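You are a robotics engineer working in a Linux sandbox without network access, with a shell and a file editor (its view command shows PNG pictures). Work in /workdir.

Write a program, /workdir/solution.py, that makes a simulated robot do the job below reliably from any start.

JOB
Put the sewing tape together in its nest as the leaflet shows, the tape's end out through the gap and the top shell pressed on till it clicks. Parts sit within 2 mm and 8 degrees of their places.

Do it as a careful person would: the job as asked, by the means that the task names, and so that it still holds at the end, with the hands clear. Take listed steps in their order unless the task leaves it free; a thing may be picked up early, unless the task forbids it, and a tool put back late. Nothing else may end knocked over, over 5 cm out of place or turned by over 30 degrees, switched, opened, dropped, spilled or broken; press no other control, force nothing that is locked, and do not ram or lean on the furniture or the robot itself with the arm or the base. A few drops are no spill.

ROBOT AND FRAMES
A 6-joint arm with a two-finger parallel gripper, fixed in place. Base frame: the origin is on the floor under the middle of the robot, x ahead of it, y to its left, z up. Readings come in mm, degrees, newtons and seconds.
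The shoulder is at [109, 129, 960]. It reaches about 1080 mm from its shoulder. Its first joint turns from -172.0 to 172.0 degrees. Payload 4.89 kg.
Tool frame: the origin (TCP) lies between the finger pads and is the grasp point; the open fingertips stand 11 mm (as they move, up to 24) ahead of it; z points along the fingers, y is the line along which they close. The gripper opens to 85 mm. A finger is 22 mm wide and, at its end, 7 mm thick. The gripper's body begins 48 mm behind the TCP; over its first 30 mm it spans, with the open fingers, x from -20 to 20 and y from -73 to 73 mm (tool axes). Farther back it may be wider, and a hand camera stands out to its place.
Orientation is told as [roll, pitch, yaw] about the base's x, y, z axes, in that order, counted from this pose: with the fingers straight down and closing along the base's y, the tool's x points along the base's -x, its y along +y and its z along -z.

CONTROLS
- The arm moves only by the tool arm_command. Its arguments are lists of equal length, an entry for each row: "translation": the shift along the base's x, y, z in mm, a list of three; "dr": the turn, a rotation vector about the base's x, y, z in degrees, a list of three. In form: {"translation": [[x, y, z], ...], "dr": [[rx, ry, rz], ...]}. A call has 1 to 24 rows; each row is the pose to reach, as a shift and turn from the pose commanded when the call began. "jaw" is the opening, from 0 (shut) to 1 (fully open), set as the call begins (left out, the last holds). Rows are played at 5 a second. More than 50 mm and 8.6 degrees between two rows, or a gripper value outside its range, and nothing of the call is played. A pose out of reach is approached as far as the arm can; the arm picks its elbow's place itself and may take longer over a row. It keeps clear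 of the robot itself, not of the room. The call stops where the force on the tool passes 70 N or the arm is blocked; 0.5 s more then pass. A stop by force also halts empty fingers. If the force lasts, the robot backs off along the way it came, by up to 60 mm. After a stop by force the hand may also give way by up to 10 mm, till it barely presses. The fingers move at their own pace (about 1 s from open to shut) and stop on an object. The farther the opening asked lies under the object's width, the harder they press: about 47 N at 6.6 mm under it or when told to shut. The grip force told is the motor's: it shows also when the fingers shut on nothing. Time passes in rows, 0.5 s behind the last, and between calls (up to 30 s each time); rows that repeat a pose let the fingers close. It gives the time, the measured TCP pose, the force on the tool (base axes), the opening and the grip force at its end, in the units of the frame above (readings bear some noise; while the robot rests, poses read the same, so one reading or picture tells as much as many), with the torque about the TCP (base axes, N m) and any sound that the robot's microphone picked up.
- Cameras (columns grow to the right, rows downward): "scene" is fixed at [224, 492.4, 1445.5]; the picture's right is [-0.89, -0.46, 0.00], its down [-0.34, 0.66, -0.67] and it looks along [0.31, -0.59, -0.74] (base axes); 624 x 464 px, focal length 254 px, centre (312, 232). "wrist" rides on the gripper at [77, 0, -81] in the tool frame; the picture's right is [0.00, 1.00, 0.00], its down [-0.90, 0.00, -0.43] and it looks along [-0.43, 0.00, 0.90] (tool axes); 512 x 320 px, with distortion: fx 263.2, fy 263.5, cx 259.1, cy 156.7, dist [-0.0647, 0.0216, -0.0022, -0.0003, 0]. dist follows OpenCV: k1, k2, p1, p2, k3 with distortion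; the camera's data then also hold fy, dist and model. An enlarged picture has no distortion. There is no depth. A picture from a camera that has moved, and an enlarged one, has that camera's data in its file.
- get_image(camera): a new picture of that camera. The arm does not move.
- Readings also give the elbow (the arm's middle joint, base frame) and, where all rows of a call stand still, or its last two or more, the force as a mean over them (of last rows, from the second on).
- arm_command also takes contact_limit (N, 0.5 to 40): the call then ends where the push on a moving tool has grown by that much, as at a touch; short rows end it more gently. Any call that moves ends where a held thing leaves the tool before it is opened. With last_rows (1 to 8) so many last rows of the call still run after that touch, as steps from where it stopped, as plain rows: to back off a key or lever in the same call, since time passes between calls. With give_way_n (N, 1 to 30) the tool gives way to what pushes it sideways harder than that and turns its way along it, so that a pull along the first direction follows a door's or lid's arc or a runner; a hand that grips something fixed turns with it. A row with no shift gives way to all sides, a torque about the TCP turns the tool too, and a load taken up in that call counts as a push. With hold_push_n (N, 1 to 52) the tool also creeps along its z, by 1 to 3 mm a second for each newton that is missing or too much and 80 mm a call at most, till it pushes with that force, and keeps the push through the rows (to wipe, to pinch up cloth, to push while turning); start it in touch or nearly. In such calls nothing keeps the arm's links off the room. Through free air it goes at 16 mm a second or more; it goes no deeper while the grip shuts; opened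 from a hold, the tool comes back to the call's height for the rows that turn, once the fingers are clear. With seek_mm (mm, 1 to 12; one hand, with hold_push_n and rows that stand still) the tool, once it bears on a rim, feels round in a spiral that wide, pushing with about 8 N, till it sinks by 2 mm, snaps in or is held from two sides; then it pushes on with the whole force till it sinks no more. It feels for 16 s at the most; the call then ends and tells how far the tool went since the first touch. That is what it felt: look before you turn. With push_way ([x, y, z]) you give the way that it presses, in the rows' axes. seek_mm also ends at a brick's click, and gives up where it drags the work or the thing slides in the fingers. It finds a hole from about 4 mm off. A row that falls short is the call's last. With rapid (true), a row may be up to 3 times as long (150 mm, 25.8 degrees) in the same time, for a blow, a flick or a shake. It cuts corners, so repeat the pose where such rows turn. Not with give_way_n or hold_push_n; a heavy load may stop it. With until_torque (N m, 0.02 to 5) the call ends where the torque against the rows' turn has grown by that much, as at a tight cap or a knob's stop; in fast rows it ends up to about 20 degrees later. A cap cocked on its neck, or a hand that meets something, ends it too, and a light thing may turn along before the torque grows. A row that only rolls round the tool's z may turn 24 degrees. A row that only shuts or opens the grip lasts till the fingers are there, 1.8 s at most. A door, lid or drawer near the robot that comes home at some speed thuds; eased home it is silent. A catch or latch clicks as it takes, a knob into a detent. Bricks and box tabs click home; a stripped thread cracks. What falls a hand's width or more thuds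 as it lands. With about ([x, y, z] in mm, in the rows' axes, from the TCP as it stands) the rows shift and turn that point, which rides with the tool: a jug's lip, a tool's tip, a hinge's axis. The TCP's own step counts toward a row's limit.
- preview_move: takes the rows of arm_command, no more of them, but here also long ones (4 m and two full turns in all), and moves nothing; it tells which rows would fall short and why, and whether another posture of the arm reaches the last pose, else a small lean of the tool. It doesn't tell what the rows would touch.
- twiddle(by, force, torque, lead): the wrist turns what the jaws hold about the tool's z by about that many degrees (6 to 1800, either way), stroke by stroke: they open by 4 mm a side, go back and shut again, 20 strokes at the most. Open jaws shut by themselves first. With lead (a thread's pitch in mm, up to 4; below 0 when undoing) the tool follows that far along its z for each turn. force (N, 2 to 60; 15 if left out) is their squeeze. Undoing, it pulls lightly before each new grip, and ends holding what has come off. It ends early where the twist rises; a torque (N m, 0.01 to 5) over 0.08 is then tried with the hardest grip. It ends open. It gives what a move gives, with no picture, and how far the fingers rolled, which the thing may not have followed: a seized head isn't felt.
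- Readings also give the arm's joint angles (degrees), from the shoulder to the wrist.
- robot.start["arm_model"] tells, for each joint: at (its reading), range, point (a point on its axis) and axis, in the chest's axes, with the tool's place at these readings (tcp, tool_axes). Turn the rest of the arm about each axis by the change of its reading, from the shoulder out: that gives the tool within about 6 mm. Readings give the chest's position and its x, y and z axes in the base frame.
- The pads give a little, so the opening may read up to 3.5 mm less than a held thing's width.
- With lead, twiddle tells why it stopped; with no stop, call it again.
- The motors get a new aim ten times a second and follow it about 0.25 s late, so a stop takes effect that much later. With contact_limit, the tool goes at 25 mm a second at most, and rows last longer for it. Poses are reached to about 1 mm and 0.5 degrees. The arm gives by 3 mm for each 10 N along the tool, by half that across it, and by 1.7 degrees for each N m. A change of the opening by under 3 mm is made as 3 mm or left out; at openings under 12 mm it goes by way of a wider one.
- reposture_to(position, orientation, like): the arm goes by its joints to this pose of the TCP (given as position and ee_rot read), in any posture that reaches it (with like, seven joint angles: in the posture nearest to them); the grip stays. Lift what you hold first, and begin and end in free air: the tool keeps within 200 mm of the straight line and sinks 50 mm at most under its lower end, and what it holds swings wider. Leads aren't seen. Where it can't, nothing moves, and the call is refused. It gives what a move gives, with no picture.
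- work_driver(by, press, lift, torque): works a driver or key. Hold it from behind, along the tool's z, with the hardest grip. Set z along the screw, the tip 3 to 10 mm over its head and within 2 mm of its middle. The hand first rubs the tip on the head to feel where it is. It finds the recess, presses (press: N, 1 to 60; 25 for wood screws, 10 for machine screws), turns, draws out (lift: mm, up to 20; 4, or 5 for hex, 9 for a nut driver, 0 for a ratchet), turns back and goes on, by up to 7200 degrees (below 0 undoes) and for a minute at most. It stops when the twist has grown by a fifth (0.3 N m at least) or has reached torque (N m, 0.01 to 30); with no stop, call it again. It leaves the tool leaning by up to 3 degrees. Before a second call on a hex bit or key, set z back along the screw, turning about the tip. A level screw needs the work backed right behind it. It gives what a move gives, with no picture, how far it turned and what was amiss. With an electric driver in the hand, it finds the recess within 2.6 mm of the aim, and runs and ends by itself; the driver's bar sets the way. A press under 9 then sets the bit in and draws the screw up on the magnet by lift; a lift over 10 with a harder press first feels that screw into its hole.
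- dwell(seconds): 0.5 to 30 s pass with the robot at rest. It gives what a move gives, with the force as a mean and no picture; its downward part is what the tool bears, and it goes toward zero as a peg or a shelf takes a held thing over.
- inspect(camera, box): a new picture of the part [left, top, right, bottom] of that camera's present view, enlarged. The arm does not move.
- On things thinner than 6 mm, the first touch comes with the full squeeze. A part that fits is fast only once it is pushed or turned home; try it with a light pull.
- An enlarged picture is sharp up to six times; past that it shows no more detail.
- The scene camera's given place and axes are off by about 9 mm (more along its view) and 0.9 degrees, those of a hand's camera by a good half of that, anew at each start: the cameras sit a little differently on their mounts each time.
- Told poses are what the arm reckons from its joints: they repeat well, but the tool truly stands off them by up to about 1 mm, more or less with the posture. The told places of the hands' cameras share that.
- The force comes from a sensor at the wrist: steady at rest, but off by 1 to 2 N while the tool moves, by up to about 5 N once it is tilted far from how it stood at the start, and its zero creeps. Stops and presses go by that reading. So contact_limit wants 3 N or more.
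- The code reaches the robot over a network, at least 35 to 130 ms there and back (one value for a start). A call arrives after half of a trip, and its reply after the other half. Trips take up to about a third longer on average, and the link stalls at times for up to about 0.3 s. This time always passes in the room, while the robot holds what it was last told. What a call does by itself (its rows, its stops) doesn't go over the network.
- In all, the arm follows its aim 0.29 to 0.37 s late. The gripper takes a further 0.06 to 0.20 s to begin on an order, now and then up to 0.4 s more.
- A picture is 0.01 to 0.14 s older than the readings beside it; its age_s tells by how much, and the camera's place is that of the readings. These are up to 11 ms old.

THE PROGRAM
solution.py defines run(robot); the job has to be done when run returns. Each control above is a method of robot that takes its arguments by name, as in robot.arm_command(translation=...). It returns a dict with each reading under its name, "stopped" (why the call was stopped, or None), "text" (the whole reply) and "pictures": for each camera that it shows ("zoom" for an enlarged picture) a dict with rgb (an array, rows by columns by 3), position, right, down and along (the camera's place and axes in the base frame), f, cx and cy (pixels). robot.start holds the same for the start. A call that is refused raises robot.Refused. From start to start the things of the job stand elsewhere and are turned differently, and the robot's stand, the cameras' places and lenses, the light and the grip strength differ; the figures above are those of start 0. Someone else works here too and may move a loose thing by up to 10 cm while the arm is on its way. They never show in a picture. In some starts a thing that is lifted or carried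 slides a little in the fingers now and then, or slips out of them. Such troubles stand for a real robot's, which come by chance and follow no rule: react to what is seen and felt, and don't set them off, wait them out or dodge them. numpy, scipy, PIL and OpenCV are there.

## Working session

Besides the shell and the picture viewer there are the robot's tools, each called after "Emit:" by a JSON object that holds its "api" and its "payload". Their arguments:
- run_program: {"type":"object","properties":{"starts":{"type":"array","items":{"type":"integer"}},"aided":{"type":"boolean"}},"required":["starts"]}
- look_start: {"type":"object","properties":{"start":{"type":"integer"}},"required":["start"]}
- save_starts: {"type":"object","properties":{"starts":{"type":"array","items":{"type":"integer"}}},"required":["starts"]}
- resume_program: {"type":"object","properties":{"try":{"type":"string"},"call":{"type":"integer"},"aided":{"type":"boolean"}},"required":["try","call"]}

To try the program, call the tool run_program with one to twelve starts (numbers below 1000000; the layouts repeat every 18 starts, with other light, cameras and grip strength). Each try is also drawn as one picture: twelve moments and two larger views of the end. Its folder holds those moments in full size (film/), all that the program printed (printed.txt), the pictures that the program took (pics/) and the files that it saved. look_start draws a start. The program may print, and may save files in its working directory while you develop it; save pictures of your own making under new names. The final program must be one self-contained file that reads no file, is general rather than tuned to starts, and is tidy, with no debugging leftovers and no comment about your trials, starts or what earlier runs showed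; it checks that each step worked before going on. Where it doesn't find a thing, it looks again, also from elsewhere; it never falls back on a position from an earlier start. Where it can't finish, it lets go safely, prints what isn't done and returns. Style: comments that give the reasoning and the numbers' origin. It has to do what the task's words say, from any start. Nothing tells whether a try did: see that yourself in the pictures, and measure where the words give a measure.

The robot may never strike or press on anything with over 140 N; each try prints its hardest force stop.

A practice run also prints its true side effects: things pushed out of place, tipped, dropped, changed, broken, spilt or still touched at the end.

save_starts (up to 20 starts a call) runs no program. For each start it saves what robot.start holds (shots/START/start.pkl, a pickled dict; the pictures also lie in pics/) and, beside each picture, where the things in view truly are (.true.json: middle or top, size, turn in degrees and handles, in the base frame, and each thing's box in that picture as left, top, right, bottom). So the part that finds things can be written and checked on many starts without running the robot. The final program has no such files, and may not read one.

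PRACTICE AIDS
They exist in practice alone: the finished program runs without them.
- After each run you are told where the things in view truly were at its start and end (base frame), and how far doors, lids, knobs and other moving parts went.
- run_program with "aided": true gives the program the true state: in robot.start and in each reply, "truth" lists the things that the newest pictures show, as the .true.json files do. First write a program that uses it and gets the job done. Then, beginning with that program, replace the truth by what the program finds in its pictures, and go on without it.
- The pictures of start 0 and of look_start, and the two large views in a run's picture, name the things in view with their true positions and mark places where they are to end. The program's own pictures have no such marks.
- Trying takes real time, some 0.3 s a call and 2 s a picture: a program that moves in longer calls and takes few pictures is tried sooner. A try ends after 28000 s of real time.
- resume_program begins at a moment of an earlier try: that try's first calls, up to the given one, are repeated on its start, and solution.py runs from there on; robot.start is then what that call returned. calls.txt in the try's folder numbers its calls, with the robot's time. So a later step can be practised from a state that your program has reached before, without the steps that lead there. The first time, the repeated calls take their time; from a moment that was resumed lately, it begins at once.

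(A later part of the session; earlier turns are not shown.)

```bash
cd /workdir && cat src/d_*.py src/e_*.py src/f_*.py
```

```text
# ---------------------------------------------------------------- pictures

def smooth(image, sigma):
    return cv2.GaussianBlur(image, (0, 0), max(sigma, 0.3))


def sample(image, pixels):
    """The picture's values at an array of pixels; outside it they are NaN."""
    rows = pixels.reshape(len(pixels), -1, 2).astype(np.float32)
    values = cv2.remap(image, rows, None, cv2.INTER_LINEAR, borderValue=(np.nan,) * 3)
    return values.reshape(pixels.shape[:-1] + image.shape[2:])


def channel(rgb, colour):
    """One channel of a picture in which things of that colour are high. Ratios
    are used, so neither exposure nor shadows matter much."""
    red, green, blue = np.moveaxis(rgb + 12, -1, 0)
    if colour == 'red':
        return 3 * (red - (green + blue) / 2) / (red + green + blue)
    if colour == 'green':
        return 4 * (green - (red + blue) / 2) / (red + green + blue)
    return -np.log(red) if colour == 'dark' else np.log(red + green)


def linear_channel(rgb, colour):
    """The same in linear light, where the lens's blur does not shift an edge."""
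    red, green, blue = np.moveaxis(smooth((rgb / 255) ** 2.2, 0.9), -1, 0)
    return {'red': red - (green + blue) / 2, 'green': green - (red + blue) / 2,
            'dark': -red}.get(colour, red + green)


def camera_frame(picture):
    frame = pose(picture['position'])
    u, _, v = np.linalg.svd(np.array([picture[k] for k in ('right', 'down', 'along')], float).T)
    frame[:3, :3] = u @ v
    return frame


class View:
    """An enlarged picture of the hand camera. error is the camera's true pose in
    its told frame. The mask is NaN where something stands in front."""

    def __init__(self, picture, error):
        self.rgb = picture['rgb'].astype(np.float32)
        self.focal = picture['f']
        self.centre = np.array([picture['cx'], picture['cy']]) - 0.5
        self.told = camera_frame(picture)
        self.camera = self.told @ error
        self.mask = np.zeros(self.rgb.shape[:2], np.float32)

    def copy(self):
        other = copy.copy(self)
        other.mask = self.mask.copy()
        return other

    def project(self, points, camera=None):
        lens = np.array([[self.focal, 0, self.centre[0]], [0, self.focal, self.centre[1]], [0, 0, 1]])
        matrix = lens @ inverse(self.camera if camera is None else camera)[:3]
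        flat = np.asarray(points, float).reshape(1, -1, 3)
        pixels = cv2.perspectiveTransform(flat, matrix) if flat.size else np.zeros(0)
        return pixels.reshape(np.shape(points)[:-1] + (2,))

    def scale(self, point):
        """Pixels per mm at a point."""
        return self.focal / ((point - self.camera[:3, 3]) @ self.camera[:3, 2])

    def sight(self, point):
        """The direction in which the camera sees a point."""
        ray = point - self.camera[:3, 3]
        return ray / np.linalg.norm(ray)

    def hide(self, points):
        """Leave out what lies behind the convex hull of these points."""
        ahead = points[transform(inverse(self.camera), points)[:, 2] > 20]
        if len(ahead):
            cv2.fillConvexPoly(self.mask, cv2.convexHull(self.project(ahead).astype(np.int32)), np.nan)

    def channel(self, colour, blur=0.9):
        return channel(smooth(self.rgb, max(blur, 0.9)), colour) + self.mask

    def shows(self, points):
        return ~np.isnan(sample(self.mask, self.project(points)))

    def colours(self, points):
        return sample(self.rgb + self.mask[..., None], self.project(points))


# ---------------------------------------------------------------- outline fitting

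def visible_edge(view, outline, frame):
    """The outline's points that form the edge in this view (in the thing's
    frame), and the edge's normals in the picture."""
    pixels = view.project(transform(frame, outline.points))
    foot = outline.points[:, 0]
    along = view.project(transform(frame, foot + 0.1 * np.cross(UP, outline.normals))) - pixels[:, 0]
    outward = view.project(transform(frame, foot + 0.1 * outline.normals)) - pixels[:, 0]
    normals = along[:, ::-1] * (1, -1)
    normals *= np.sign((normals * outward).sum(1))[:, None]
    normals /= np.linalg.norm(normals, axis=1)[:, None] + 1e-12
    points = outline.points[np.arange(len(foot)), (pixels * normals[:, None]).sum(2).argmax(1)]
    facing = outline.sides * (view.sight(frame[:3, 3]) @ frame[:3, 2]) <= 0
    return points[facing], normals[facing]


def contrast(image, colour, pixels, across):
    """How strongly an edge shows at these pixels. Bare wire shows as a bright
    ridge, and white things can be shaded darker than the ground."""
    inner, outer = sample(image, pixels - across), sample(image, pixels + across)
    if colour == 'wire':
        return np.maximum(sample(image, pixels) - np.maximum(inner, outer), 0)
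    return np.maximum(inner - outer, 0.6 * (outer - inner)) if colour == 'white' else inner - outer


def scorer(view, outline, point, blur):
    """A function that tells how well, from 0 to 1, an outline near a point fits the
    picture at each of many shifts of a pose. blur (mm) matches the shifts' spacing."""
    scale = view.scale(point)
    image = view.channel(outline.colour, 0.4 * blur * scale)

    def scores(frame, shifts):
        points, normals = visible_edge(view, outline, frame)
        pixels = view.project(transform(frame, points) + shifts[:, None]).astype(np.float32)
        across = (normals * max(blur * scale, 1.5)).astype(np.float32)
        steps = contrast(image, outline.colour, pixels, across)
        seen = np.maximum(np.isfinite(steps).sum(1), 0.6 * len(points))
        return np.tanh(np.nan_to_num(steps) / 0.2).sum(1) / seen
    return scores


def search(views, outline, frames, shifts, blur):
    """The best of several poses at the best of many shifts, and its score."""
    scorers = [scorer(view, outline, frames[0][:3, 3], blur) for view in views]
    table = np.array([np.mean([scores(frame, shifts) for scores in scorers], 0) for frame in frames])
    row, column = np.unravel_index(table.argmax(), table.shape)
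    return shifted(frames[row], shifts[column]), float(table.max())


def find_edges(view, outline, frame, reach):
    """Look across the outline, up to reach mm each way, for the sharpest edge.
    Returns the outline's points, the edge's pixels and normals, and how many
    points were in sight."""
    points, normals = visible_edge(view, outline, frame)
    pixels, scale = view.project(transform(frame, points)), view.scale(frame[:3, 3])
    wire = outline.colour == 'wire'
    # The spring's coils lie under a millimetre apart in a picture.
    width = max((min(reach, 0.35) if wire else reach) * scale, 2.0)
    offsets = np.arange(-width, width + 0.01, 0.25)
    lines = pixels[:, None] + offsets[:, None] * normals[:, None]
    across = normals[:, None] * (0.4 * scale if wire else 1.0)
    strength = steps = contrast(view.channel(outline.colour), outline.colour, lines, across)
    if reach < 1 and not wire:
        steps = contrast(linear_channel(view.rgb, outline.colour), outline.colour, lines, across)
    seen = np.isfinite(strength).all(1)
    best = np.nan_to_num(steps).argmax(1)
    good = seen & (best > 0) & (best < len(offsets) - 1) & (strength[np.arange(len(best)), best] > 0.025)
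    return points[good], (pixels + offsets[best, None] * normals)[good], normals[good], seen.sum()


def misfit(view, edges, frame, camera=None):
    """How far (mm) the found edges lie outside the outline at this pose."""
    points, pixels, normals, _ = edges
    offsets = pixels - view.project(transform(frame, points), camera)
    return (offsets * normals).sum(1) / view.scale(frame[:3, 3])


def fit(views, outline, frame, leeway, axes=np.eye(3)):
    """Refine a pose so that the outline lies on the edges of all views.

    leeway tells how far (mm, degrees) the pose may plausibly move along and
    about the axes. Blur makes things look a little fatter or thinner, so an even
    margin is fitted too. Returns the pose and the share of the outline that
    matches in the worst view."""
    leeway = np.r_[leeway, 0.08]

    def moved(x):
        change = x * leeway
        return shifted(turned_about(frame, frame[:3, 3], axes @ change[3:6]), axes @ change[:3])

    def errors(x):
        return [misfit(view, e, moved(x)) - x[6] * leeway[6] for view, e in zip(views, edges)]

    def cost(x):
        scaled = np.concatenate(errors(x)) / 0.1
        return np.r_[np.sign(scaled) * np.sqrt(np.log1p(scaled ** 2)), 1.5 * x]

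    x = np.zeros(7)
    for reach in (1.2, 0.7, 0.45):
        edges = [find_edges(view, outline, moved(x), reach) for view in views]
        x = least_squares(cost, x, method='lm').x
    # A quarter of the spring's wire is always behind other coils or lost in glare.
    near, most = (0.13, 0.75) if outline.colour == 'wire' else (0.22, 1.0)
    shares = [np.sum(np.abs(error) < near) / max(e[3], 24) for error, e in zip(errors(x), edges)]
    return moved(x), float(min(min(shares) / most, 1.0))


# ---------------------------------------------------------------- recognising a part

# Matches of an outline: bare ground gives about 0, a part in plain view over 0.7,
# and one that is half hidden or lies in another attitude about 0.5.
FAINT, FAIR, SURE = 0.38, 0.55, 0.68


def turns_of(outline, frame):
    """The turns about its axis to try for a thing: only the spring's coils need several."""
    return [frame @ spin(angle) for angle in (range(0, 360, 60) if outline.colour == 'wire' else (0,))]


def attitudes(part, slants, point):
    """Poses of a part at these slants, in all directions, resting on a point."""
    frames = []
    for angle in slants:
        for yaw in range(0, 360, 15 if angle % 180 else 360):
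            frame = spin(yaw) @ pitch(angle)
            foot = np.r_[part.middle(frame)[:2], transform(frame, part.surface())[:, 2].min()]
            frames.append(shifted(frame, point - foot))
    return frames


def recognise(views, outline, frames, reach, rises, leeway, depth=8.0):
    """Search round the poses, by reach mm sideways and within depth of several rises along
    the line of sight, then fit with this leeway in degrees. Returns the pose and the match
    from 0 to 1: the share of the outline that is there, less if its edges are faint."""
    step = float(np.clip(np.abs(outline.points[..., :2]).max() / 14, 0.35, 1.5))
    ray = views[0].sight(frames[0][:3, 3])
    ray = ray / ray[2]
    shifts = np.vstack([level_shifts(reach, step) + ray * rise for rise in rises])
    frame, _ = search(views[:1], outline.thinned(3), frames, shifts, step)
    shifts = np.vstack([level_shifts(step, step / 2) + ray * rise for rise in np.arange(-depth, depth + 0.1, 0.8)])
    frame, _ = search(views, outline, turns_of(outline, frame), shifts, max(step / 2, 0.35))
    frame, share = fit(views, outline, frame, (2, 2, depth / 2, *leeway))
    _, score = search(views, outline, [frame], np.zeros((1, 3)), 0.35)
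    return frame, share * min(score / 0.25, 1.0)


def key_angle(view, part, frame):
    """The turn of a keyed part about its axis, from the mark that it carries: the
    lower shell's eyelet, the spool's yellow tape, the top shell's white print.
    Returns the turned pose, or None if the mark does not show."""
    radii, height, half_width, offset = {LOWER: ((28.5, 34), 5.8, 7, 180),
                                         SPOOL: ((24, 30), 9.3, 2, 0),
                                         TOP: ((12.5, 23), 15.8, 44, 180)}[part]
    angles = np.arange(0, 360, 0.5)
    points = transform(frame, direction(angles)[:, None] * np.arange(*radii, 0.25)[:, None] + UP * height)
    red, green, blue = np.moveaxis(view.rgb + 12, -1, 0)
    if part is LOWER:
        image = view.channel('red') > 0.3
    elif part is SPOOL:
        image = np.minimum(red, green) > 1.25 * blue
    else:
        size = int(2.5 * view.scale(frame[:3, 3])) | 1
        image = cv2.morphologyEx(smooth(np.log(green), 0.7), cv2.MORPH_TOPHAT, np.ones((size, size))) > 0.3
    marks = np.nan_to_num(sample(image + view.mask, view.project(points))).mean(1)
    offsets = wrap(angles[None] - angles[:, None])
    middle = ((np.abs(offsets) <= half_width) @ marks).argmax()
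    inside = np.abs(offsets[middle]) <= half_width + 5
    total = np.cumsum(marks[inside][np.argsort(offsets[middle][inside])])
    if total[-1] < 0.25 * half_width:
        return None
    # Midway between the mark's two ends, so that uneven letters do not matter.
    ends = np.interp(np.array([0.04, 0.96]) * total[-1], total, np.sort(offsets[middle][inside]))
    return frame @ spin(angles[middle] + ends.mean() + 0.25 + offset)


# ---------------------------------------------------------------- finding things on the bench

MAP_STEP = 2.0
MAP_XS, MAP_YS = np.arange(200, 1300, MAP_STEP), np.arange(-350, 750, MAP_STEP)


def bench_map(views, height):
    """The views joined to one picture from above, taken as lying at this height.
    Returns the points that it shows and their colours."""
    points = grid(MAP_XS, MAP_YS, height)
    colours = np.full(points.shape, np.nan, np.float32)
    best = np.full(points.shape[:2], np.inf)
    for view in views:
        seen = view.colours(points)
        off_centre = np.abs(view.project(points) * 2 / view.mask.shape[::-1] - 1).max(-1)
        better = (off_centre < best) & np.isfinite(seen[..., 0])
        colours[better], best[better] = seen[better], off_centre[better]
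    return points, colours + 8


def find_leaflet(views, height):
    """The leaflet's frame: in the middle of its lower edge, y up its face. That edge
    is the only step from the bench to white paper that is 420 mm long."""
    points, colours = bench_map(views, height)
    light = np.log(colours.sum(-1))
    usual, half = np.nanmedian(light), LEAFLET_WIDTH / 2 / MAP_STEP
    along = np.abs(np.arange(-half - 20, half + 21))
    kernel = np.where(along <= half, 1, -1)[None] / (2 * half)
    middle, offsets = points.mean((0, 1)), level_shifts(600, MAP_STEP).reshape(601, 601, 3)
    best, leaflet = 0.3, None
    for yaw in range(0, 360, 2):
        turned = transform(pose(middle) @ spin(yaw), offsets)
        image = sample(light, (turned - points[0, 0])[..., :2] / MAP_STEP)
        paper, ground = np.roll(image, -2, 0), np.roll(image, 2, 0)
        steps = np.tanh(np.nan_to_num(np.minimum(paper - ground, paper - usual)).clip(0) / 0.3)
        scores = smooth(cv2.filter2D(cv2.dilate(steps, np.ones((3, 1))), -1, kernel), 1.5)
        if scores.max() > best:
            best = scores.max()
            leaflet = pose(turned.reshape(-1, 3)[scores.argmax()]) @ spin(yaw) @ pose(turn=(LEAFLET_SLOPE, 0, 0))
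    return leaflet


def find_nest(views, height):
    """The nest's pose, from its four dark blue arcs, or None."""
    kernels = {}
    for yaw in range(0, 360, 5):
        cells = np.round(transform(spin(yaw), NEST_ARC_TOPS) / MAP_STEP).astype(int) + 20
        kernel = np.zeros((41, 41), np.float32)
        kernel[cells[:, 1], cells[:, 0]] = 1
        kernels[yaw] = kernel / kernel.sum() - 1 / kernel.size
    best, nest, wider = 0.35, None, np.ones((9, 9))
    for view in views:
        points, colours = bench_map([view], height + PLATE_HEIGHT + 3)
        x, y, width, length = cv2.boundingRect(np.isfinite(colours[..., 0]).astype(np.uint8))
        if min(width, length) < 41:
            continue
        points, colours = points[y:y + length, x:x + width], colours[y:y + length, x:x + width]
        red, _, blue = np.moveaxis(np.log(np.nan_to_num(colours, nan=100)), -1, 0)
        arcs = np.tanh(np.minimum(cv2.morphologyEx(blue - red, cv2.MORPH_TOPHAT, wider),
                                  cv2.morphologyEx(red, cv2.MORPH_BLACKHAT, wider)) / 0.3)
        for yaw, kernel in kernels.items():
            scores = cv2.filter2D(arcs, -1, kernel)
            if scores.max() > best:
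                best, nest = scores.max(), pose(points.reshape(-1, 3)[scores.argmax()] - 3 * UP) @ spin(yaw)
    return nest


def find_wood(views, height, nest):
    """Points on the tops of the wooden things. The one next to the nest is the board
    with the ring's peg, 12 mm thick; others are racks with tools up to 125 mm high."""
    points, colours = bench_map(views, height + PLATE_HEIGHT / 2)
    red, green, blue = np.moveaxis(colours / np.nanmedian(colours, (0, 1)), -1, 0)
    wood = ((red > 1.5 * blue) & (green > 1.25 * blue)).astype(np.uint8)
    contours, _ = cv2.findContours(cv2.morphologyEx(wood, cv2.MORPH_OPEN, np.ones((5, 5))),
                                   cv2.RETR_EXTERNAL, cv2.CHAIN_APPROX_SIMPLE)
    patches = []
    for hull in map(cv2.convexHull, contours):
        if cv2.contourArea(hull) * MAP_STEP ** 2 > 1500:
            inside = cv2.fillConvexPoly(np.zeros_like(wood), hull, 1) > 0
            patches.append(points[::2, ::2][inside[::2, ::2]] * (1, 1, 0))
    patches.sort(key=lambda patch: np.hypot(*(patch.mean(0) - nest[:3, 3])[:2]))
    return np.vstack([np.zeros((0, 3))] + [patch + UP * (height + (125 if rank else PLATE_HEIGHT))
                                           for rank, patch in enumerate(patches)])


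def sightings(views, part, height):
    """Places where the views show something like a part, as (score, position, line of
    sight). Each view is searched in cells within which the part's outline looks alike."""
    step = float(np.clip(part.radius / 8, 0.7, 2.0))
    shifts = level_shifts(32, step)
    outlines = (part.outline, SPRING_BORE) if part is SPRING else (part.outline,)
    side = int(np.sqrt(len(shifts)))
    centres = grid(MAP_XS[::30], MAP_YS[::30], height).reshape(-1, 3)
    found = []
    for view in views:
        size = np.array(view.mask.shape[::-1])
        cells = centres[(np.abs(view.project(centres) - size / 2) < size / 2 + 40).all(1)]
        scorers = [scorer(view, outline.thinned(3), cells.mean(0), step) for outline in outlines]
        for centre in cells:
            table = np.mean([scores(pose(centre), shifts) for scores in scorers], 0).reshape(side, side)
            peaks = np.flatnonzero((table == cv2.dilate(table, np.ones((7, 7)))) & (table > 0.12))
            found += [(table.flat[peak], centre + shifts[peak], view.sight(centre + shifts[peak]))
                      for peak in peaks]
    return found


# ---------------------------------------------------------------- the hand camera

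class Eye:
    """The hand camera. error is its true pose in the frame that is told of it."""

    def __init__(self, robot, arm):
        self.robot, self.arm = robot, arm
        self.lens = robot.start['pictures']['wrist']
        self.mounts = [inverse(arm.tool) @ camera_frame(self.lens)]
        self.error = np.eye(4)
        self.doubt = 7.0    # how far the fingers may be from where a picture should show them

    @property
    def mount(self):
        """The camera's true pose in the tool frame; readings are averaged."""
        last = self.mounts[-1]
        changes = [inverse(last) @ m for m in self.mounts[1:] or self.mounts]
        mean = pose(np.mean([c[:3, 3] for c in changes], 0),
                    np.mean([rotation_vector(c) for c in changes], 0))
        return last @ mean @ self.error

    def zoom(self, point, size):
        """An enlarged view, about size mm high, round a point."""
        arm, lens = self.arm, self.lens
        arm.rest()
        x, y, depth = transform(inverse(arm.tool @ self.mount), point)
        radius2 = (x * x + y * y) / depth ** 2
        focal = lens['f'] * (1 + lens['dist'][0] * radius2 + lens['dist'][1] * radius2 ** 2)
        full = np.array(lens['rgb'].shape[1::-1]) / 2
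        # Past six times an enlargement shows nothing more.
        half = full * np.clip(size / 2 * focal / depth / full[1], 1 / 6, 1)
        middle = np.clip(np.array([x, y]) / depth * focal + (lens['cx'], lens['cy']), half, 2 * full - half)
        box = [int(round(edge)) for edge in np.r_[middle - half, middle + half]]
        picture = self.robot.inspect(camera='wrist', box=box)['pictures']['zoom']
        self.mounts.append(inverse(arm.tool) @ camera_frame(picture))
        view = View(picture, self.error)
        fingers = hand_boxes(arm.gap)[:6] + np.array([[-self.doubt], [self.doubt]])
        for corners in transform(arm.tool, box_corners(fingers)):
            view.hide(corners)
        return view

    def in_hand(self, point, size):
        """A view for measuring from the tool, free of the noise in the readings."""
        view = self.zoom(point, size)
        view.camera = self.arm.tool @ self.mount
        return view

    def pose_for(self, point, yaw, lean, distance, ray=11.5):
        """The tool pose at which the camera sees the point from this distance, on
        a ray that is ray degrees off the tool's z: above the fingers in the picture."""
        tool = tool_pose(yaw, lean)
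        sight = self.mount[:3, 3] + distance * transform(pitch(-ray), UP)
        return shifted(tool, point - transform(tool, sight))

    def calibrate(self, views, frames, top):
        """Find the camera's error and the nest's pose from views at several yaws.
        Turning shows the camera's level offset; the plate's height (top), which
        was felt, gives the rest. Returns the nest's pose and the misfit in mm."""
        edges = [find_edges(v, NEST_OUTLINE, f, 0.6) for v, f in zip(views, frames)]
        start = pose(np.r_[frames[-1][:2, 3], top]) @ spin(heading(frames[-1][:3, 0]))

        def nest(x):
            return shifted(start @ spin(x[8]), (x[6], x[7], 0))

        def errors(x):
            error = pose(x[:3], x[3:6])
            return np.concatenate([misfit(v, e, nest(x), v.told @ error) for v, e in zip(views, edges)]) - x[9]

        # The mount is known to be off by about 5 mm and half a degree.
        x = least_squares(lambda x: np.r_[errors(x), x[:3] / 25, x[3:6] / 2.5], np.zeros(10),
                          loss='soft_l1', f_scale=0.3).x
        self.error, self.doubt = pose(x[:3], x[3:6]), 0.7
        return nest(x), float(np.median(np.abs(errors(x))))
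```

```bash
cd /workdir && cat src/g_*.py src/h_*.py
```

```text
# ---------------------------------------------------------------- getting about on the bench

def clearance(tool, gap, obstacles):
    """The least distance from the hand to points on the tops of other things.
    Points under the hand's lowest corner are passed over."""
    boxes = hand_boxes(gap)
    lowest = transform(tool, box_corners(boxes))[..., 2].min()
    points = transform(inverse(tool), obstacles[obstacles[:, 2] > lowest - 0.2])
    points = points[(np.abs(points[:, :2]) < 125).all(1)][:, None]
    outside = np.maximum(np.maximum(boxes[:, 0] - points, points - boxes[:, 1]), 0)
    return float(np.sqrt((outside ** 2).sum(2).min(initial=1e4)))


class Bench:
    """What is known of the bench: where things are and what is in the way."""

    def __init__(self):
        self.height = 730.0     # a usual bench; it is measured at the nest
        self.nest = None
        self.leaflet = np.zeros((0, 3))     # points on its face
        self.wood = np.zeros((0, 3))
        self.places = {}        # the last known pose of each part
        self.seated = []

    def surface(self, without=None):
        points = [self.leaflet, self.wood]
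        points += [transform(frame, part.surface()) for part, frame in self.places.items() if part is not without]
        return np.vstack(points + ([] if self.nest is None else [transform(self.nest, NEST_SURFACE)]))

    def tall_things(self):
        return np.vstack([self.leaflet, self.wood[self.wood[:, 2] > self.height + 2 * PLATE_HEIGHT]])

    def stack_top(self):
        """The height of the highest point that a part has to pass on its way in."""
        return self.nest[2, 3] + max([3.9] + [part.seat + part.height for part in self.seated])

    def safe_height(self):
        """The height that clears all low things; before the survey, the leaflet too."""
        if self.nest is None:
            return self.height + 280
        tops = [transform(frame, part.surface())[:, 2].max() for part, frame in self.places.items()]
        return max([self.height + 30, self.stack_top()] + tops) + 8

    def loose(self):
        return [part for part in self.places if part not in self.seated]


class Traveller:
    """Takes the hand, and what it holds, from place to place."""

    def __init__(self, robot):
        self.arm = Arm(robot)
        self.eye = Eye(robot, self.arm)
        self.bench = Bench()
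        self.held = None        # the part in the hand
        self.hold = None        # its pose in the tool frame

    def lowest(self, tool, gap=None):
        """The height of the lowest point of the hand and of what it holds."""
        points = box_corners(hand_boxes(self.arm.gap if gap is None else gap)).reshape(-1, 3)
        if self.held:
            points = np.vstack([points, transform(self.hold, self.held.surface())])
        return transform(tool, points)[:, 2].min()

    def turn_to(self, tool):
        """By how many degrees the hand has to turn to reach this pose."""
        return np.linalg.norm(yaw_and_lean(tool) - yaw_and_lean(self.arm.tool))

    def check_grip(self, stopped=None):
        """Fingers that have lost their part reach the opening asked and stop pressing."""
        if self.held and (self.arm.squeeze < 3 or 'left the tool' in (stopped or '')):
            part, self.held = self.held, None
            self.bench.places[part] = pose(np.r_[(self.arm.tool @ self.hold)[:2, 3], self.bench.height])
            raise Trouble(f'the {part.name} slipped out of the fingers')

    def check(self, stopped):
        self.check_grip(stopped)
        if stopped:
            raise Trouble(f'the arm stopped: {stopped}')

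    def travel(self, goal):
        """Go up, across at a height that clears the bench's things, and down."""
        def raised(tool):
            return shifted(tool, UP * max(0.0, height - self.lowest(tool)))

        obstacles = self.bench.tall_things()
        for height in self.bench.safe_height() + np.arange(0, 300, 25):
            start, end = raised(self.arm.aim), raised(goal)
            across = [raised(tool) for tool in path(start, end, 16 if self.held else 35)]
            if all(clearance(tool, self.arm.gap, obstacles) > 8 for tool in across):
                break
        self.check(self.arm.play(path(self.arm.aim, start, 15) + across + path(end, goal, 15) + [goal]))

    def lower(self, depth, limit=TOUCH, step=1.0):
        """Go straight down by depth or until the force has grown by limit; tells which."""
        stopped = self.arm.feel(-UP * depth, limit, step)
        self.check_grip(stopped)
        return bool(stopped)

    def aim_camera(self, point, distance, yaws=None, ray=11.5, lean=11.5):
        """Bring the camera before a point, as near to the wished distance and lean as
        reach and room allow. Where lean and ray are equal, it looks straight down."""
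        now = yaw_and_lean(self.arm.tool)[0]
        yaws = now + np.arange(-180, 180, 15) if yaws is None else yaws
        options = [(abs(yaw - now) / 200 + abs(other - lean) / 8 + extra / 30, yaw, other, distance + extra)
                   for yaw in yaws for other in (11.5, 0, 22, -12, 33, -24, 44) for extra in (0, 35, 80, 160)]
        obstacles = self.bench.surface()
        for _, *option in sorted(options):
            tool = self.eye.pose_for(point, *option, ray)
            if (reachable(tool) and self.lowest(tool) > self.bench.height + 35
                    and clearance(tool, self.arm.gap, obstacles) > 12):
                return self.travel(tool)
        raise Trouble('there is no place to look from')

    def look(self, point, size, distance=150.0, **wishes):
        self.aim_camera(point, distance, **wishes)
        return self.eye.zoom(point, size)

    def feel_height(self, tool, gap, expected, doubt):
        """The height at which the fingertips, set to this opening over a level place
        (the tool's yaw and x, y), first touch something."""
        arm = self.arm
        if abs(arm.gap - gap) > 2:
            self.check(arm.shift(UP * max(0.0, expected + doubt + 12 - self.lowest(arm.aim))))
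            arm.grip(gap)
        start = shifted(tool, UP * (expected + doubt + fingertip(gap) - tool[2, 3]))
        if apart(start, arm.aim) < 20 and self.turn_to(start) < 20:
            self.check(arm.move(start))
        else:
            self.travel(start)
        self.lower(2 * doubt, step=min(doubt / 8, 2.0))
        return arm.tool[2, 3] - fingertip(arm.gap)


# ---------------------------------------------------------------- finding the nest and the parts

UPRIGHT = 6.0   # degrees: a smaller slant is within the error of a picture


class Finder(Traveller):
    """Surveys the bench, calibrates the camera and measures where the parts are."""

    def __init__(self, robot):
        super().__init__(robot)
        self.overview = []      # the views of the latest survey

    def survey(self, y, distance, near=430, far=1140):
        """Picture a strip of the bench in rows, each of three enlarged views side by side.
        The camera is on the far side of the hand, as far round as the last joint goes:
        that way the arm holds it straight over most of the bench."""
        size, views = 0.49 * distance, []
        for x in np.arange(near, far, 0.73 * size):
            point = np.array([x, y, self.bench.height])
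            try:
                self.aim_camera(point, distance, [148 + heading((640, y))])
            except Trouble:
                continue
            views += [self.eye.zoom(point + side * 0.95 * size * self.arm.tool[:3, 1], size)
                      for side in (-1, 0, 1)]
        return views

    def without_leaflet(self, views):
        """The leaflet shows the nest and the parts too, so it is left out."""
        views = [view.copy() for view in views]
        for view in views:
            view.hide(self.bench.leaflet)
        return views

    def learn_leaflet(self):
        """Find the leaflet in the survey, with the camera as it is now known."""
        for view in self.overview:
            view.camera = view.told @ self.eye.error
        face = find_leaflet(self.overview, self.bench.height)
        if face is not None:
            self.bench.leaflet = transform(face, slab(LEAFLET_WIDTH + 20, LEAFLET_LENGTH, 0, 10)
                                           + (0, LEAFLET_LENGTH / 2, 0))
        return self.without_leaflet(self.overview)

    def explore(self):
        """Survey the bench from high above, find the nest and calibrate on it."""
        bench = self.bench
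        for y in (200, 0, 400, 200):
            self.overview += self.survey(y, 390)
            views = self.learn_leaflet()
            bench.nest = find_nest(views, bench.height)
            if bench.nest is None:
                continue
            bench.wood = find_wood(views, bench.height, bench.nest)
            try:
                self.calibrate()
            except Trouble as trouble:
                print(f'{trouble}; looking for the nest again')
                continue
            bench.wood = find_wood(self.learn_leaflet(), bench.height, bench.nest)
            return
        raise GiveUp('the nest was not found')

    def calibrate(self):
        """Measure the camera's error and the nest's pose from four sides."""
        bench, views, frames = self.bench, [], []
        # Half of the views are from above, half are aslant like those of a held part.
        above, aslant = dict(distance=200.0), dict(distance=160.0, ray=32, lean=0)
        for yaw, wishes in ((140, aslant), (80, dict(distance=260.0)), (-40, aslant), (-100, above),
                            (-130, aslant), (0, above), (50, aslant), (150, above)):
            view = self.look(bench.nest[:3, 3], 110, yaws=yaw + np.array([0, -15, 15, -30, 30]), **wishes)
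            frame, match = recognise([view], NEST_OUTLINE, [bench.nest], 24, (-12, 0, 12), (1, 1, 5))
            if match > 0.6:
                views.append(view)
                frames.append(frame)
            if len(views) == 4:
                break
        else:
            raise Trouble('the nest does not show')
        bench.nest, _ = self.eye.calibrate(views, frames, np.mean([f[2, 3] for f in frames]))
        top = self.feel_plate()
        bench.nest, miss = self.eye.calibrate(views, frames, top)
        if miss > 0.4:
            raise Trouble('the views of the nest do not agree')
        bench.height = top - PLATE_HEIGHT
        self.overview += views

    def feel_plate(self):
        """The height of the nest's plate. A part may lie on it, so it is felt in several
        places until the two lowest agree."""
        heights = []
        for x, y in ((10, 0), (-12, 0), (0, 42), (0, -42), (38, 0)):
            place = tool_pose(heading(self.bench.nest[:3, 1]), 0, transform(self.bench.nest, (x, y, 0)))
            heights = sorted(heights + [self.feel_height(place, 0, self.bench.nest[2, 3], 24)])
            self.arm.shift(UP * 24)
            if len(heights) > 1 and heights[1] - heights[0] < 1.0:
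                return np.mean(heights[:2])
        raise Trouble('the nest\'s plate was not felt')

    def candidates(self, part, views, count):
        """The likeliest places of a part in these views. Places far from the nest,
        and places where a view may show some other known thing, come last."""
        bench, tall = self.bench, self.bench.tall_things()
        others = np.vstack([tall, tall * (1, 1, 0) + UP * bench.height, transform(bench.nest, NEST_FITTINGS)]
                           + [transform(frame, other.surface()) for other, frame in bench.places.items()
                              if other is not part])
        found = sightings(self.without_leaflet(views), part, bench.height + PLATE_HEIGHT / 2)
        ranked = []
        for score, position, ray in sorted(found, key=lambda entry: -entry[0])[:400]:
            taken = np.linalg.norm(np.cross(others - position, ray), axis=1).min() < 2
            far = max(apart(pose(position), bench.nest) - 250, 0)
            ranked.append((score - 0.5 * taken - far / 1000, pose(position)))
        chosen = []
        for _, place in sorted(ranked, key=lambda entry: -entry[0]):
            if len(chosen) < count and all(apart(place, other) > 12 for other in chosen):
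                chosen.append(place)
        return chosen

    def guesses(self, part):
        """Places to look for a part: where it was last, round there as far as someone
        may have moved it (100 mm), then all over the bench, in ever finer pictures."""
        last = self.bench.places.get(part)
        if last is None:
            yield from self.candidates(part, self.overview, 4)
        else:
            yield last
            x, y = last[:2, 3]
            yield from self.candidates(part, self.survey(y, 270, x - 100, x + 110), 5)
        middle = self.bench.nest[1, 3]
        self.overview = self.survey(middle, 390)
        yield from self.candidates(part, self.overview, 6)
        for side in (0, -230, 230):
            yield from self.candidates(part, self.survey(middle + side, 240), 6)

    def identify(self, part, guess):
        """Look closely where a part may be. Returns the view and the part's pose, or None.
        A part that does not seem to stand upright is also looked at aslant."""
        point, outline = np.r_[guess[:2, 3], self.bench.height], part.outline
        middle, size = np.r_[point[:2], max(part.middle(guess)[2], point[2])], part.span + 30
        upright, fallen = attitudes(part, (0,), point), attitudes(part, (12, 25) + part.tumbles, point)
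        views = [self.look(middle, size)]
        frame, match = max(recognise(views, outline, upright, 18, (0, 12, 24), (0.3, 0.3, 0)),
                           recognise(views, outline, [levelled(guess)], 3, (0,), (0.3, 0.3, 0), 0.8),
                           key=lambda result: result[1])
        if match < SURE:
            other, other_match = recognise(views, outline, fallen, 18, (0, 16), (5, 5, 0))
            if max(match, other_match) < FAINT:
                return None
            views.append(self.look(part.middle(frame if match > other_match else other), size, ray=32, lean=0))
            frame, match = recognise(views, outline, [frame], 2, (0,), (1, 1, 0))
            other, other_match = recognise(views, outline, [other], 2, (0,), (8, 8, 0))
            if other_match > match + 0.1:
                frame, match = other, other_match
        # The drum's rim and bore can pass for the button or the spring.
        twin = part is not DRUM and DRUM in self.bench.loose() and apart(frame, self.bench.places[DRUM]) < 5
        if match < FAIR or twin:
            return None
        frame = key_angle(views[0], part, frame) if part.keyed else frame
        return None if frame is None else (views[0], frame)

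    def find(self, part):
        """Find a part and note its pose. Returns the view that shows it from above."""
        for guess in self.guesses(part):
            try:
                found = self.identify(part, guess)
            except Trouble:
                continue
            if found:
                view, frame = found
                self.bench.places[part] = frame
                return view
        raise GiveUp(f'the {part.name} is nowhere to be seen')

    def confirm(self, part, first):
        """Look at a part again from where the tool is now. The first view fixed a ray on which
        it lies; this one tells where along that ray, and that it is still there. Returns
        whether the part rests on the bench or on the nest's plate."""
        bench, outline = self.bench, part.outline
        frame, leeway = bench.places[part], 3
        if slant(frame) < UPRIGHT:
            frame, leeway = levelled(frame), 0.01
        view = self.eye.in_hand(part.middle(frame), part.span)
        ray = first.sight(frame[:3, 3])
        shifts = np.vstack([level_shifts(1, 0.5) + ray * depth for depth in np.arange(-8, 8.1, 0.4)])
        frame, _ = search([first, view], outline, turns_of(outline, frame), shifts, 0.4)
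        frame, _ = fit([first, view], outline, frame, (2, 2, 3, leeway, leeway, 0))
        # The two views may disagree by the arm's own error, so this one is judged alone.
        if fit([view], outline, frame, (1, 1, 1, 1, 1, 0))[1] < FAINT:
            raise Trouble(f'the {part.name} is no longer where it was')
        foot = transform(frame, part.surface())[:, 2].min()
        support = min(bench.height, bench.nest[2, 3], key=lambda height: abs(height - foot))
        supported = abs(support - foot) < 2.5
        bench.places[part] = shifted(frame, UP * (support - foot) * supported)
        return supported
```

```bash
cd /workdir && cat src/i_*.py src/j_*.py
```

```text
# ---------------------------------------------------------------- picking up and putting down

SQUEEZE = 4.0       # the opening asked lies this far under a part's width: about 25 N
SLACK = 6.0         # the open fingers' room round a part that they are to take
RELEASE = 3.5       # the same on letting go: the least change that the gripper makes
PAD = 11.0          # half a finger's width


def grasps(part):
    """Ways to hold an upright part, as (cost, tool pose in the part's frame). The tool
    leans only for reach, and is set off along its pads only for room. A leaning pad
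    takes the part just inside its lowest corner."""
    tip, ways = fingertip(part.width), []
    for rank, tips in enumerate(part.tips):
        for offset in (0, 4, -4, 7.5, -7.5) if part.radius < PAD else (0,):
            ways.append((3 * rank + abs(offset) / 2, tool_pose(0, 0, (offset, 0, tips + tip))))
        for lean in (10, 18, 26, 32, 38):
            corner = transform(tool_pose(0, lean), (-PAD, 0, tip))
            inset = min(1.3 / np.tan(np.radians(lean)), 6.0) + 1
            ways.append((3 * rank + 8 + lean / 3, tool_pose(0, lean, (inset, 0, tips - 0.2) - corner)))
    return sorted(ways, key=lambda way: way[0])


def all_round(frame, step=15):
    return [frame @ spin(angle) for angle in range(0, 360, step)]


class Handler(Finder):
    """Picks parts up, stands them upright and puts them down."""

    def room(self, tool, part, slack, obstacles):
        """The hand's least distance to other things, shut on a part and open; 0 if the
        arm cannot get there from above."""
        if not (reachable(tool) and reachable(shifted(tool, UP * 45))):
            return 0.0
        if transform(tool, box_corners(hand_boxes(part.width)))[..., 2].min() < self.bench.height + 0.4:
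            return 0.0
        return min(clearance(tool, gap, obstacles) for gap in (part.width, part.width + slack))

    def cost(self, tool, room):
        return 12 / min(room, 12) + self.turn_to(tool) / 200 + 2 * (abs(posture(tool)[1]) > 155)

    def landing(self, part, hold, goals, obstacles):
        """The best way to bring a held part to one of these poses, as (cost, goal), or None.
        Where the fingers would meet something first, the part is let go a little higher."""
        for lift in (0, 0.6, 1.2, 1.8):
            options = []
            for goal in goals:
                goal = shifted(goal, UP * lift)
                room = self.room(goal @ inverse(hold), part, RELEASE, obstacles)
                if room > 0.3:
                    options.append((self.cost(goal @ inverse(hold), room) + lift, goal))
            if options:
                return min(options, key=lambda option: option[0])
        return None

    def plan_grasp(self, part, goals):
        """The tool pose to take an upright part with, so that it can then be brought
        to one of the goals; None if there is no such pose."""
        base, obstacles = levelled(self.bench.places[part]), self.bench.surface(without=part)
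        beside = np.vstack([obstacles, transform(base, part.extra)])
        least, best = np.inf, None
        for cost, grasp in grasps(part):
            if cost + 2 >= least:
                break
            options = []
            for turned in all_round(base, 5):
                room = self.room(turned @ grasp, part, SLACK, beside)
                if room > 0.7:
                    options.append((cost + self.cost(turned @ grasp, room), turned @ grasp))
            # A round part can be turned as needed on the way, so its best grasp will do.
            for cost, tool in sorted(options, key=lambda option: option[0])[:None if part.keyed else 1]:
                landing = cost + 1 < least and self.landing(part, inverse(tool) @ base, goals, obstacles)
                if landing and cost + landing[0] < least:
                    least, best = cost + landing[0], tool
        return best

    def plan_righting(self, part, _goals=None):
        """The tool pose to take a fallen part with. The fingers close along the axis that
        it has to be turned about, and take it near the corner that will be their lowest."""
        frame, obstacles = self.bench.places[part], self.bench.surface(without=part)
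        contact = transform(frame, UP * part.tiers[0][1] / 2)
        inset, width = min(4.5, 0.7 * part.radius), 2 * part.radius
        away = heading(frame[:3, 2]) + 180
        options = []
        for yaw in range(0, 360, 15) if slant(frame) > 165 else (away, away + 180):
            for lean in (0, 15, 30):
                tool = tool_pose(yaw, lean)
                tool = shifted(tool, contact - transform(tool, (inset - PAD, 0, fingertip(width) - inset)))
                tool = shifted(tool, UP * max(0.0, self.bench.height + 0.5 - self.lowest(tool, width)))
                room = min(clearance(tool, gap, obstacles) for gap in (width, width + SLACK))
                if room > 0.7 and reachable(tool) and reachable(shifted(tool, UP * 45)):
                    options.append((self.cost(tool, room) + lean + 50 * (yaw == away + 180), tool))
        return min(options, key=lambda option: option[0])[1] if options else None

    def reach_down(self, part, tool, supported):
        """Lower the open fingers to the grasp. Where they can, they first feel for the top
        that the part rests on. Returns how much higher than thought that top is."""
        arm, bench = self.arm, self.bench
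        spare = self.lowest(tool) - transform(bench.places[part], part.surface())[:, 2].min()
        feel = supported and clearance(shifted(tool, UP * (0.5 - spare)), arm.gap, bench.surface(part)) > 0.7
        end = tool[2, 3] - spare * feel
        touched = self.lower(arm.tool[2, 3] - end + 2 * feel, step=1.5)
        error = (arm.tool[2, 3] - end) * touched
        if error > 2:
            raise Trouble(f'the fingers met something beside the {part.name}')
        if feel:
            self.check(arm.shift(UP * (tool[2, 3] + error - arm.tool[2, 3]), 2.0))
        return error * feel

    def pick(self, part, first, plan, goals=None):
        """Take a part that the view first has just shown, in the way that plan tells."""
        arm, bench = self.arm, self.bench
        width = part.width if plan == self.plan_grasp else 2 * part.radius

        def above(height):
            tool = plan(part, goals)
            if tool is None:
                raise Trouble(f'there is no room to grip the {part.name}')
            top = transform(bench.places[part], part.surface())[:, 2].max()
            return tool, shifted(tool, UP * (top + height - self.lowest(tool)))

        arm.grip(width + SLACK)
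        self.travel(above(22)[1])
        supported = self.confirm(part, first)
        tool, start = above(4)
        if self.turn_to(start) > 10:
            self.travel(start)
        else:
            self.check(arm.move(start))
        frame = shifted(bench.places[part], UP * self.reach_down(part, tool, supported))
        hold = inverse(arm.tool) @ frame
        hold[1, 3] -= transform(hold, UP * part.tiers[0][1] / 2)[1]     # the fingers centre it
        arm.grip(width - SQUEEZE)
        if arm.squeeze < 6 or arm.gap > width + 1.5:
            arm.grip(max(arm.gap, width) + SLACK)
            raise Trouble(f'the fingers did not close on the {part.name}')
        self.held, self.hold = part, hold
        del bench.places[part]
        self.check(arm.shift(UP * 15, 3.0))

    def let_go(self, slack=RELEASE):
        part = self.held
        self.bench.places[part] = self.arm.tool @ self.hold
        self.held = None
        self.arm.grip(max(self.arm.gap, part.width) + slack)
        self.check(self.arm.shift(UP * (part.height + 12), 5.0))

    def put_down(self, goals):
        """Set the held part down on the bench in one of these poses."""
        landing = self.landing(self.held, self.hold, goals, self.bench.surface())
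        if landing is None:
            raise Trouble(f'there is no room to put the {self.held.name} down')
        self.travel(shifted(landing[1], UP * 18) @ inverse(self.hold))
        self.lower(22, step=1.5)
        self.let_go(SLACK)

    def free_spots(self, part, near):
        """Places round the nest with room for a part and for the fingers, nearest first."""
        bench = self.bench
        obstacles = bench.surface(without=part)[:, :2]
        spots = [pose(np.r_[bench.nest[:2, 3], bench.height] + direction(angle) * radius)
                 for angle in range(0, 360, 15) for radius in (100, 125, 150, 175)]
        rooms = [np.linalg.norm(obstacles - spot[:2, 3], axis=1).min() - part.span / 2 for spot in spots]
        costs = [apart(spot, near) + 10 * max(0.0, 25 - room) + 1000 * (not reachable(tool_pose(0, 0, spot[:3, 3] + UP * 90)))
                 for spot, room in zip(spots, rooms)]
        return [spots[index] for index in np.argsort(costs)[:12]]

    def set_aside(self):
        """Put the held part on a free spot. One that was not upright is turned toward
        upright as far as the hand can lean; from there it falls onto its foot."""
        part, arm, bench = self.held, self.arm, self.bench
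        frame, obstacles = arm.aim @ self.hold, bench.surface()
        lean = np.degrees(np.arcsin(arm.aim[2, 0]))
        lean = min(np.r_[lean, np.arange(-20, 60.1, 2.5)], key=lambda angle: slant(tool_pose(0, angle) @ self.hold))
        for spot in self.free_spots(part, frame):
            options = []
            for yaw in range(-180, 180, 15):
                tool = tool_pose(yaw, lean)
                tool = shifted(tool, spot[:3, 3] - part.middle(tool @ self.hold))
                tool = shifted(tool, UP * (bench.height - self.lowest(tool)))
                room = clearance(tool, arm.gap + SLACK, obstacles)
                if room > 6 and reachable(tool) and reachable(shifted(tool, UP * 60)):
                    options.append((self.cost(tool, room) + abs((abs(posture(tool)[1]) - 45) * lean) / 2000, tool))
            if options:
                self.travel(shifted(min(options, key=lambda option: option[0])[1], UP * 18))
                self.lower(24, step=1.5)
                return self.let_go(SLACK)
        raise GiveUp(f'there is no room to put the {part.name} down')

    def move_aside(self, part, first):
        """Bring a part to a free spot near the nest, and nearer to upright if it has fallen."""
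        frame = self.bench.places[part]
        if slant(frame) > UPRIGHT:
            self.pick(part, first, self.plan_righting)
        else:
            self.pick(part, first, self.plan_grasp, all_round(self.free_spots(part, frame)[0], 30))
        self.set_aside()


# ---------------------------------------------------------------- fitting the parts

# Where else to try a part that does not go in: the parts' play and chamfers take up
# about 0.6 mm, so these tries cover errors of up to 2 mm.
RETRIES = np.vstack([np.zeros(3), 0.9 * direction(np.arange(0, 360, 60)), 1.6 * direction(np.arange(30, 360, 60))])
STAND_OFF = 48.0    # this far beside the nest, a held part leaves the camera a free view of it


class Fitter(Handler):
    """Puts parts into the nest and checks them there."""

    def seats(self, part):
        seat = shifted(self.bench.nest, UP * part.seat)
        return [seat] if part.keyed else all_round(seat)

    def see_hold(self):
        """Measure how the part lies in the hand. A part that has slid is not trusted:
        one view cannot tell how much of that was downward."""
        part, arm = self.held, self.arm
        view = self.eye.in_hand(part.middle(arm.tool @ self.hold), part.span)
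        frame, axes = arm.tool @ self.hold, spin(heading(arm.tool[:3, 0]))[:3, :3]
        # The spring's coils also fit one coil further on, so the expected place is favoured.
        (near, near_score), (far, far_score) = (
            search([view], part.outline, turns_of(part.outline, frame),
                   np.arange(-reach, reach + 0.1, 0.25)[:, None] * axes[:, 0], 0.3) for reach in (0.75, 7))
        seen, share = fit([view], part.outline, far if far_score > 1.25 * near_score else near,
                          (2, 0.3, 0.2, 0.3, 0.5, 0), axes)
        if share > FAINT:
            self.hold = inverse(arm.tool) @ seen
            if apart(seen, frame) > 1.6:
                raise Trouble(f'the {part.name} has slid in the fingers')

    def see_stack(self):
        """Check that the last part is still in place, and tell how far the axis of the nest
        or the lower shell is from its told place, as seen from where the tool is."""
        bench = self.bench
        view = self.eye.in_hand(bench.nest[:3, 3], 80)
        view.hide(transform(self.arm.tool @ self.hold, self.held.surface() * 1.05))
        outline = LOWER.outline if bench.seated else NEST_OUTLINE
        frame, _ = search([view], outline, [bench.nest], level_shifts(3, 0.5), 0.5)
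        frame, share = fit([view], outline, frame, (1, 1, 0.05, 0.02, 0.02, 0))
        shift = (frame[:3, 3] - bench.nest[:3, 3]) * (1, 1, 0)
        if not bench.seated:
            return shift * (share > FAINT)
        last = bench.seated[-1]
        place = shifted(self.seats(last)[0], shift)
        if last is not SPRING:      # it hardly shows on the white hub; the button's height checks it
            place, _ = search([view], last.outline, [place], level_shifts(1.2, 0.3), 0.3)
            share = min(share, fit([view], last.outline, place, (1, 1, 0.2, 1, 1, 0))[1])
        if share < FAINT:
            raise Trouble(f'the {bench.seated.pop().name} does not show in its place any more')
        return shift

    def sink(self, height):
        """Lower the tool to this height; tells whether the part went in that far. After
        a first touch, a firmer push lets a chamfer draw it to the middle."""
        for limit in (TOUCH, 8):
            self.lower(self.arm.tool[2, 3] - height + 1, limit)
            if self.arm.tool[2, 3] < height + 1.2:
                return True
        return False

    def insert(self, part):
        """Bring the held part beside the nest, measure both, lower it in and let go."""
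        arm, bench = self.arm, self.bench

        def beside(seat):
            tool = seat @ inverse(self.hold)
            return shifted(tool, UP * (entry + 6) - STAND_OFF * direction(heading(tool[:3, 0])))

        entry = bench.stack_top() + 3 - self.seats(part)[0][2, 3]
        seats = [seat for seat in self.seats(part)
                 if reachable(beside(seat)) and clearance(beside(seat), arm.gap, bench.tall_things()) > 8]
        landing = self.landing(part, self.hold, seats, bench.surface())
        if landing is None:
            raise Trouble(f'the {part.name} cannot be fitted as it is held')
        self.travel(beside(landing[1]))
        planned = landing[1] @ inverse(self.hold)
        self.see_hold()
        tool = shifted(planned, (landing[1] - planned @ self.hold)[:3, 3] + self.see_stack())
        self.check(arm.move(shifted(tool, UP * entry), 12.0))
        for offset in RETRIES:
            if offset.any():
                self.check(arm.shift(UP * 2.5))
                self.check(arm.move(shifted(tool, offset + UP * (arm.aim[2, 3] - tool[2, 3]))))
            if self.sink(tool[2, 3]):
                return self.let_go()
        raise Trouble(f'the {part.name} does not go in')

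    def looks_seated(self, part):
        """Whether the part was seen on the nest's axis and turned the right way. The bounds
        are somewhat tighter than the job's 2 mm and 8 degrees."""
        frame, seat = self.bench.places[part], self.seats(part)[0]
        turn = wrap(heading(frame[:3, 0]) - heading(seat[:3, 0])) * part.keyed
        return apart(frame, seat) < 1.7 and slant(frame) < UPRIGHT and abs(turn) < 6

    def feel_seated(self, part):
        """Tamp a part with the fingertips; returns how much higher than its seat it stands."""
        seat, (gap, height) = self.seats(part)[0], part.probe
        yaws = yaw_and_lean(self.arm.tool)[0] + np.array([0, -30, 30, -60, 60, -120, 120])
        tools = [tool_pose(yaw, 0, seat[:3, 3] + UP * 60) for yaw in yaws]
        tool = next(filter(reachable, tools), tools[0])
        doubt = max(self.bench.stack_top() - seat[2, 3], 6) + 2
        return self.feel_height(tool, gap, seat[2, 3] + height, doubt) - seat[2, 3] - height

    def press(self):
        """Press the top shell on with both fingertips, on either side of the button. The
        arm gives 0.3 mm a newton, so each millimetre adds about 3 N. Tells if it clicked."""
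        arm = self.arm
        start, unloaded = arm.aim, arm.force[2]
        clicked = False
        for _ in range(25):
            stopped = arm.nudge(-UP)
            clicked = 'snap' in arm.heard or 'click' in arm.heard
            # Push fits take up to 45 N, and the arm stops by itself at 70.
            if stopped or clicked or arm.force[2] - unloaded > 58:
                break
        self.check(arm.move(shifted(start, UP * 8), 4.0))
        return clicked
```

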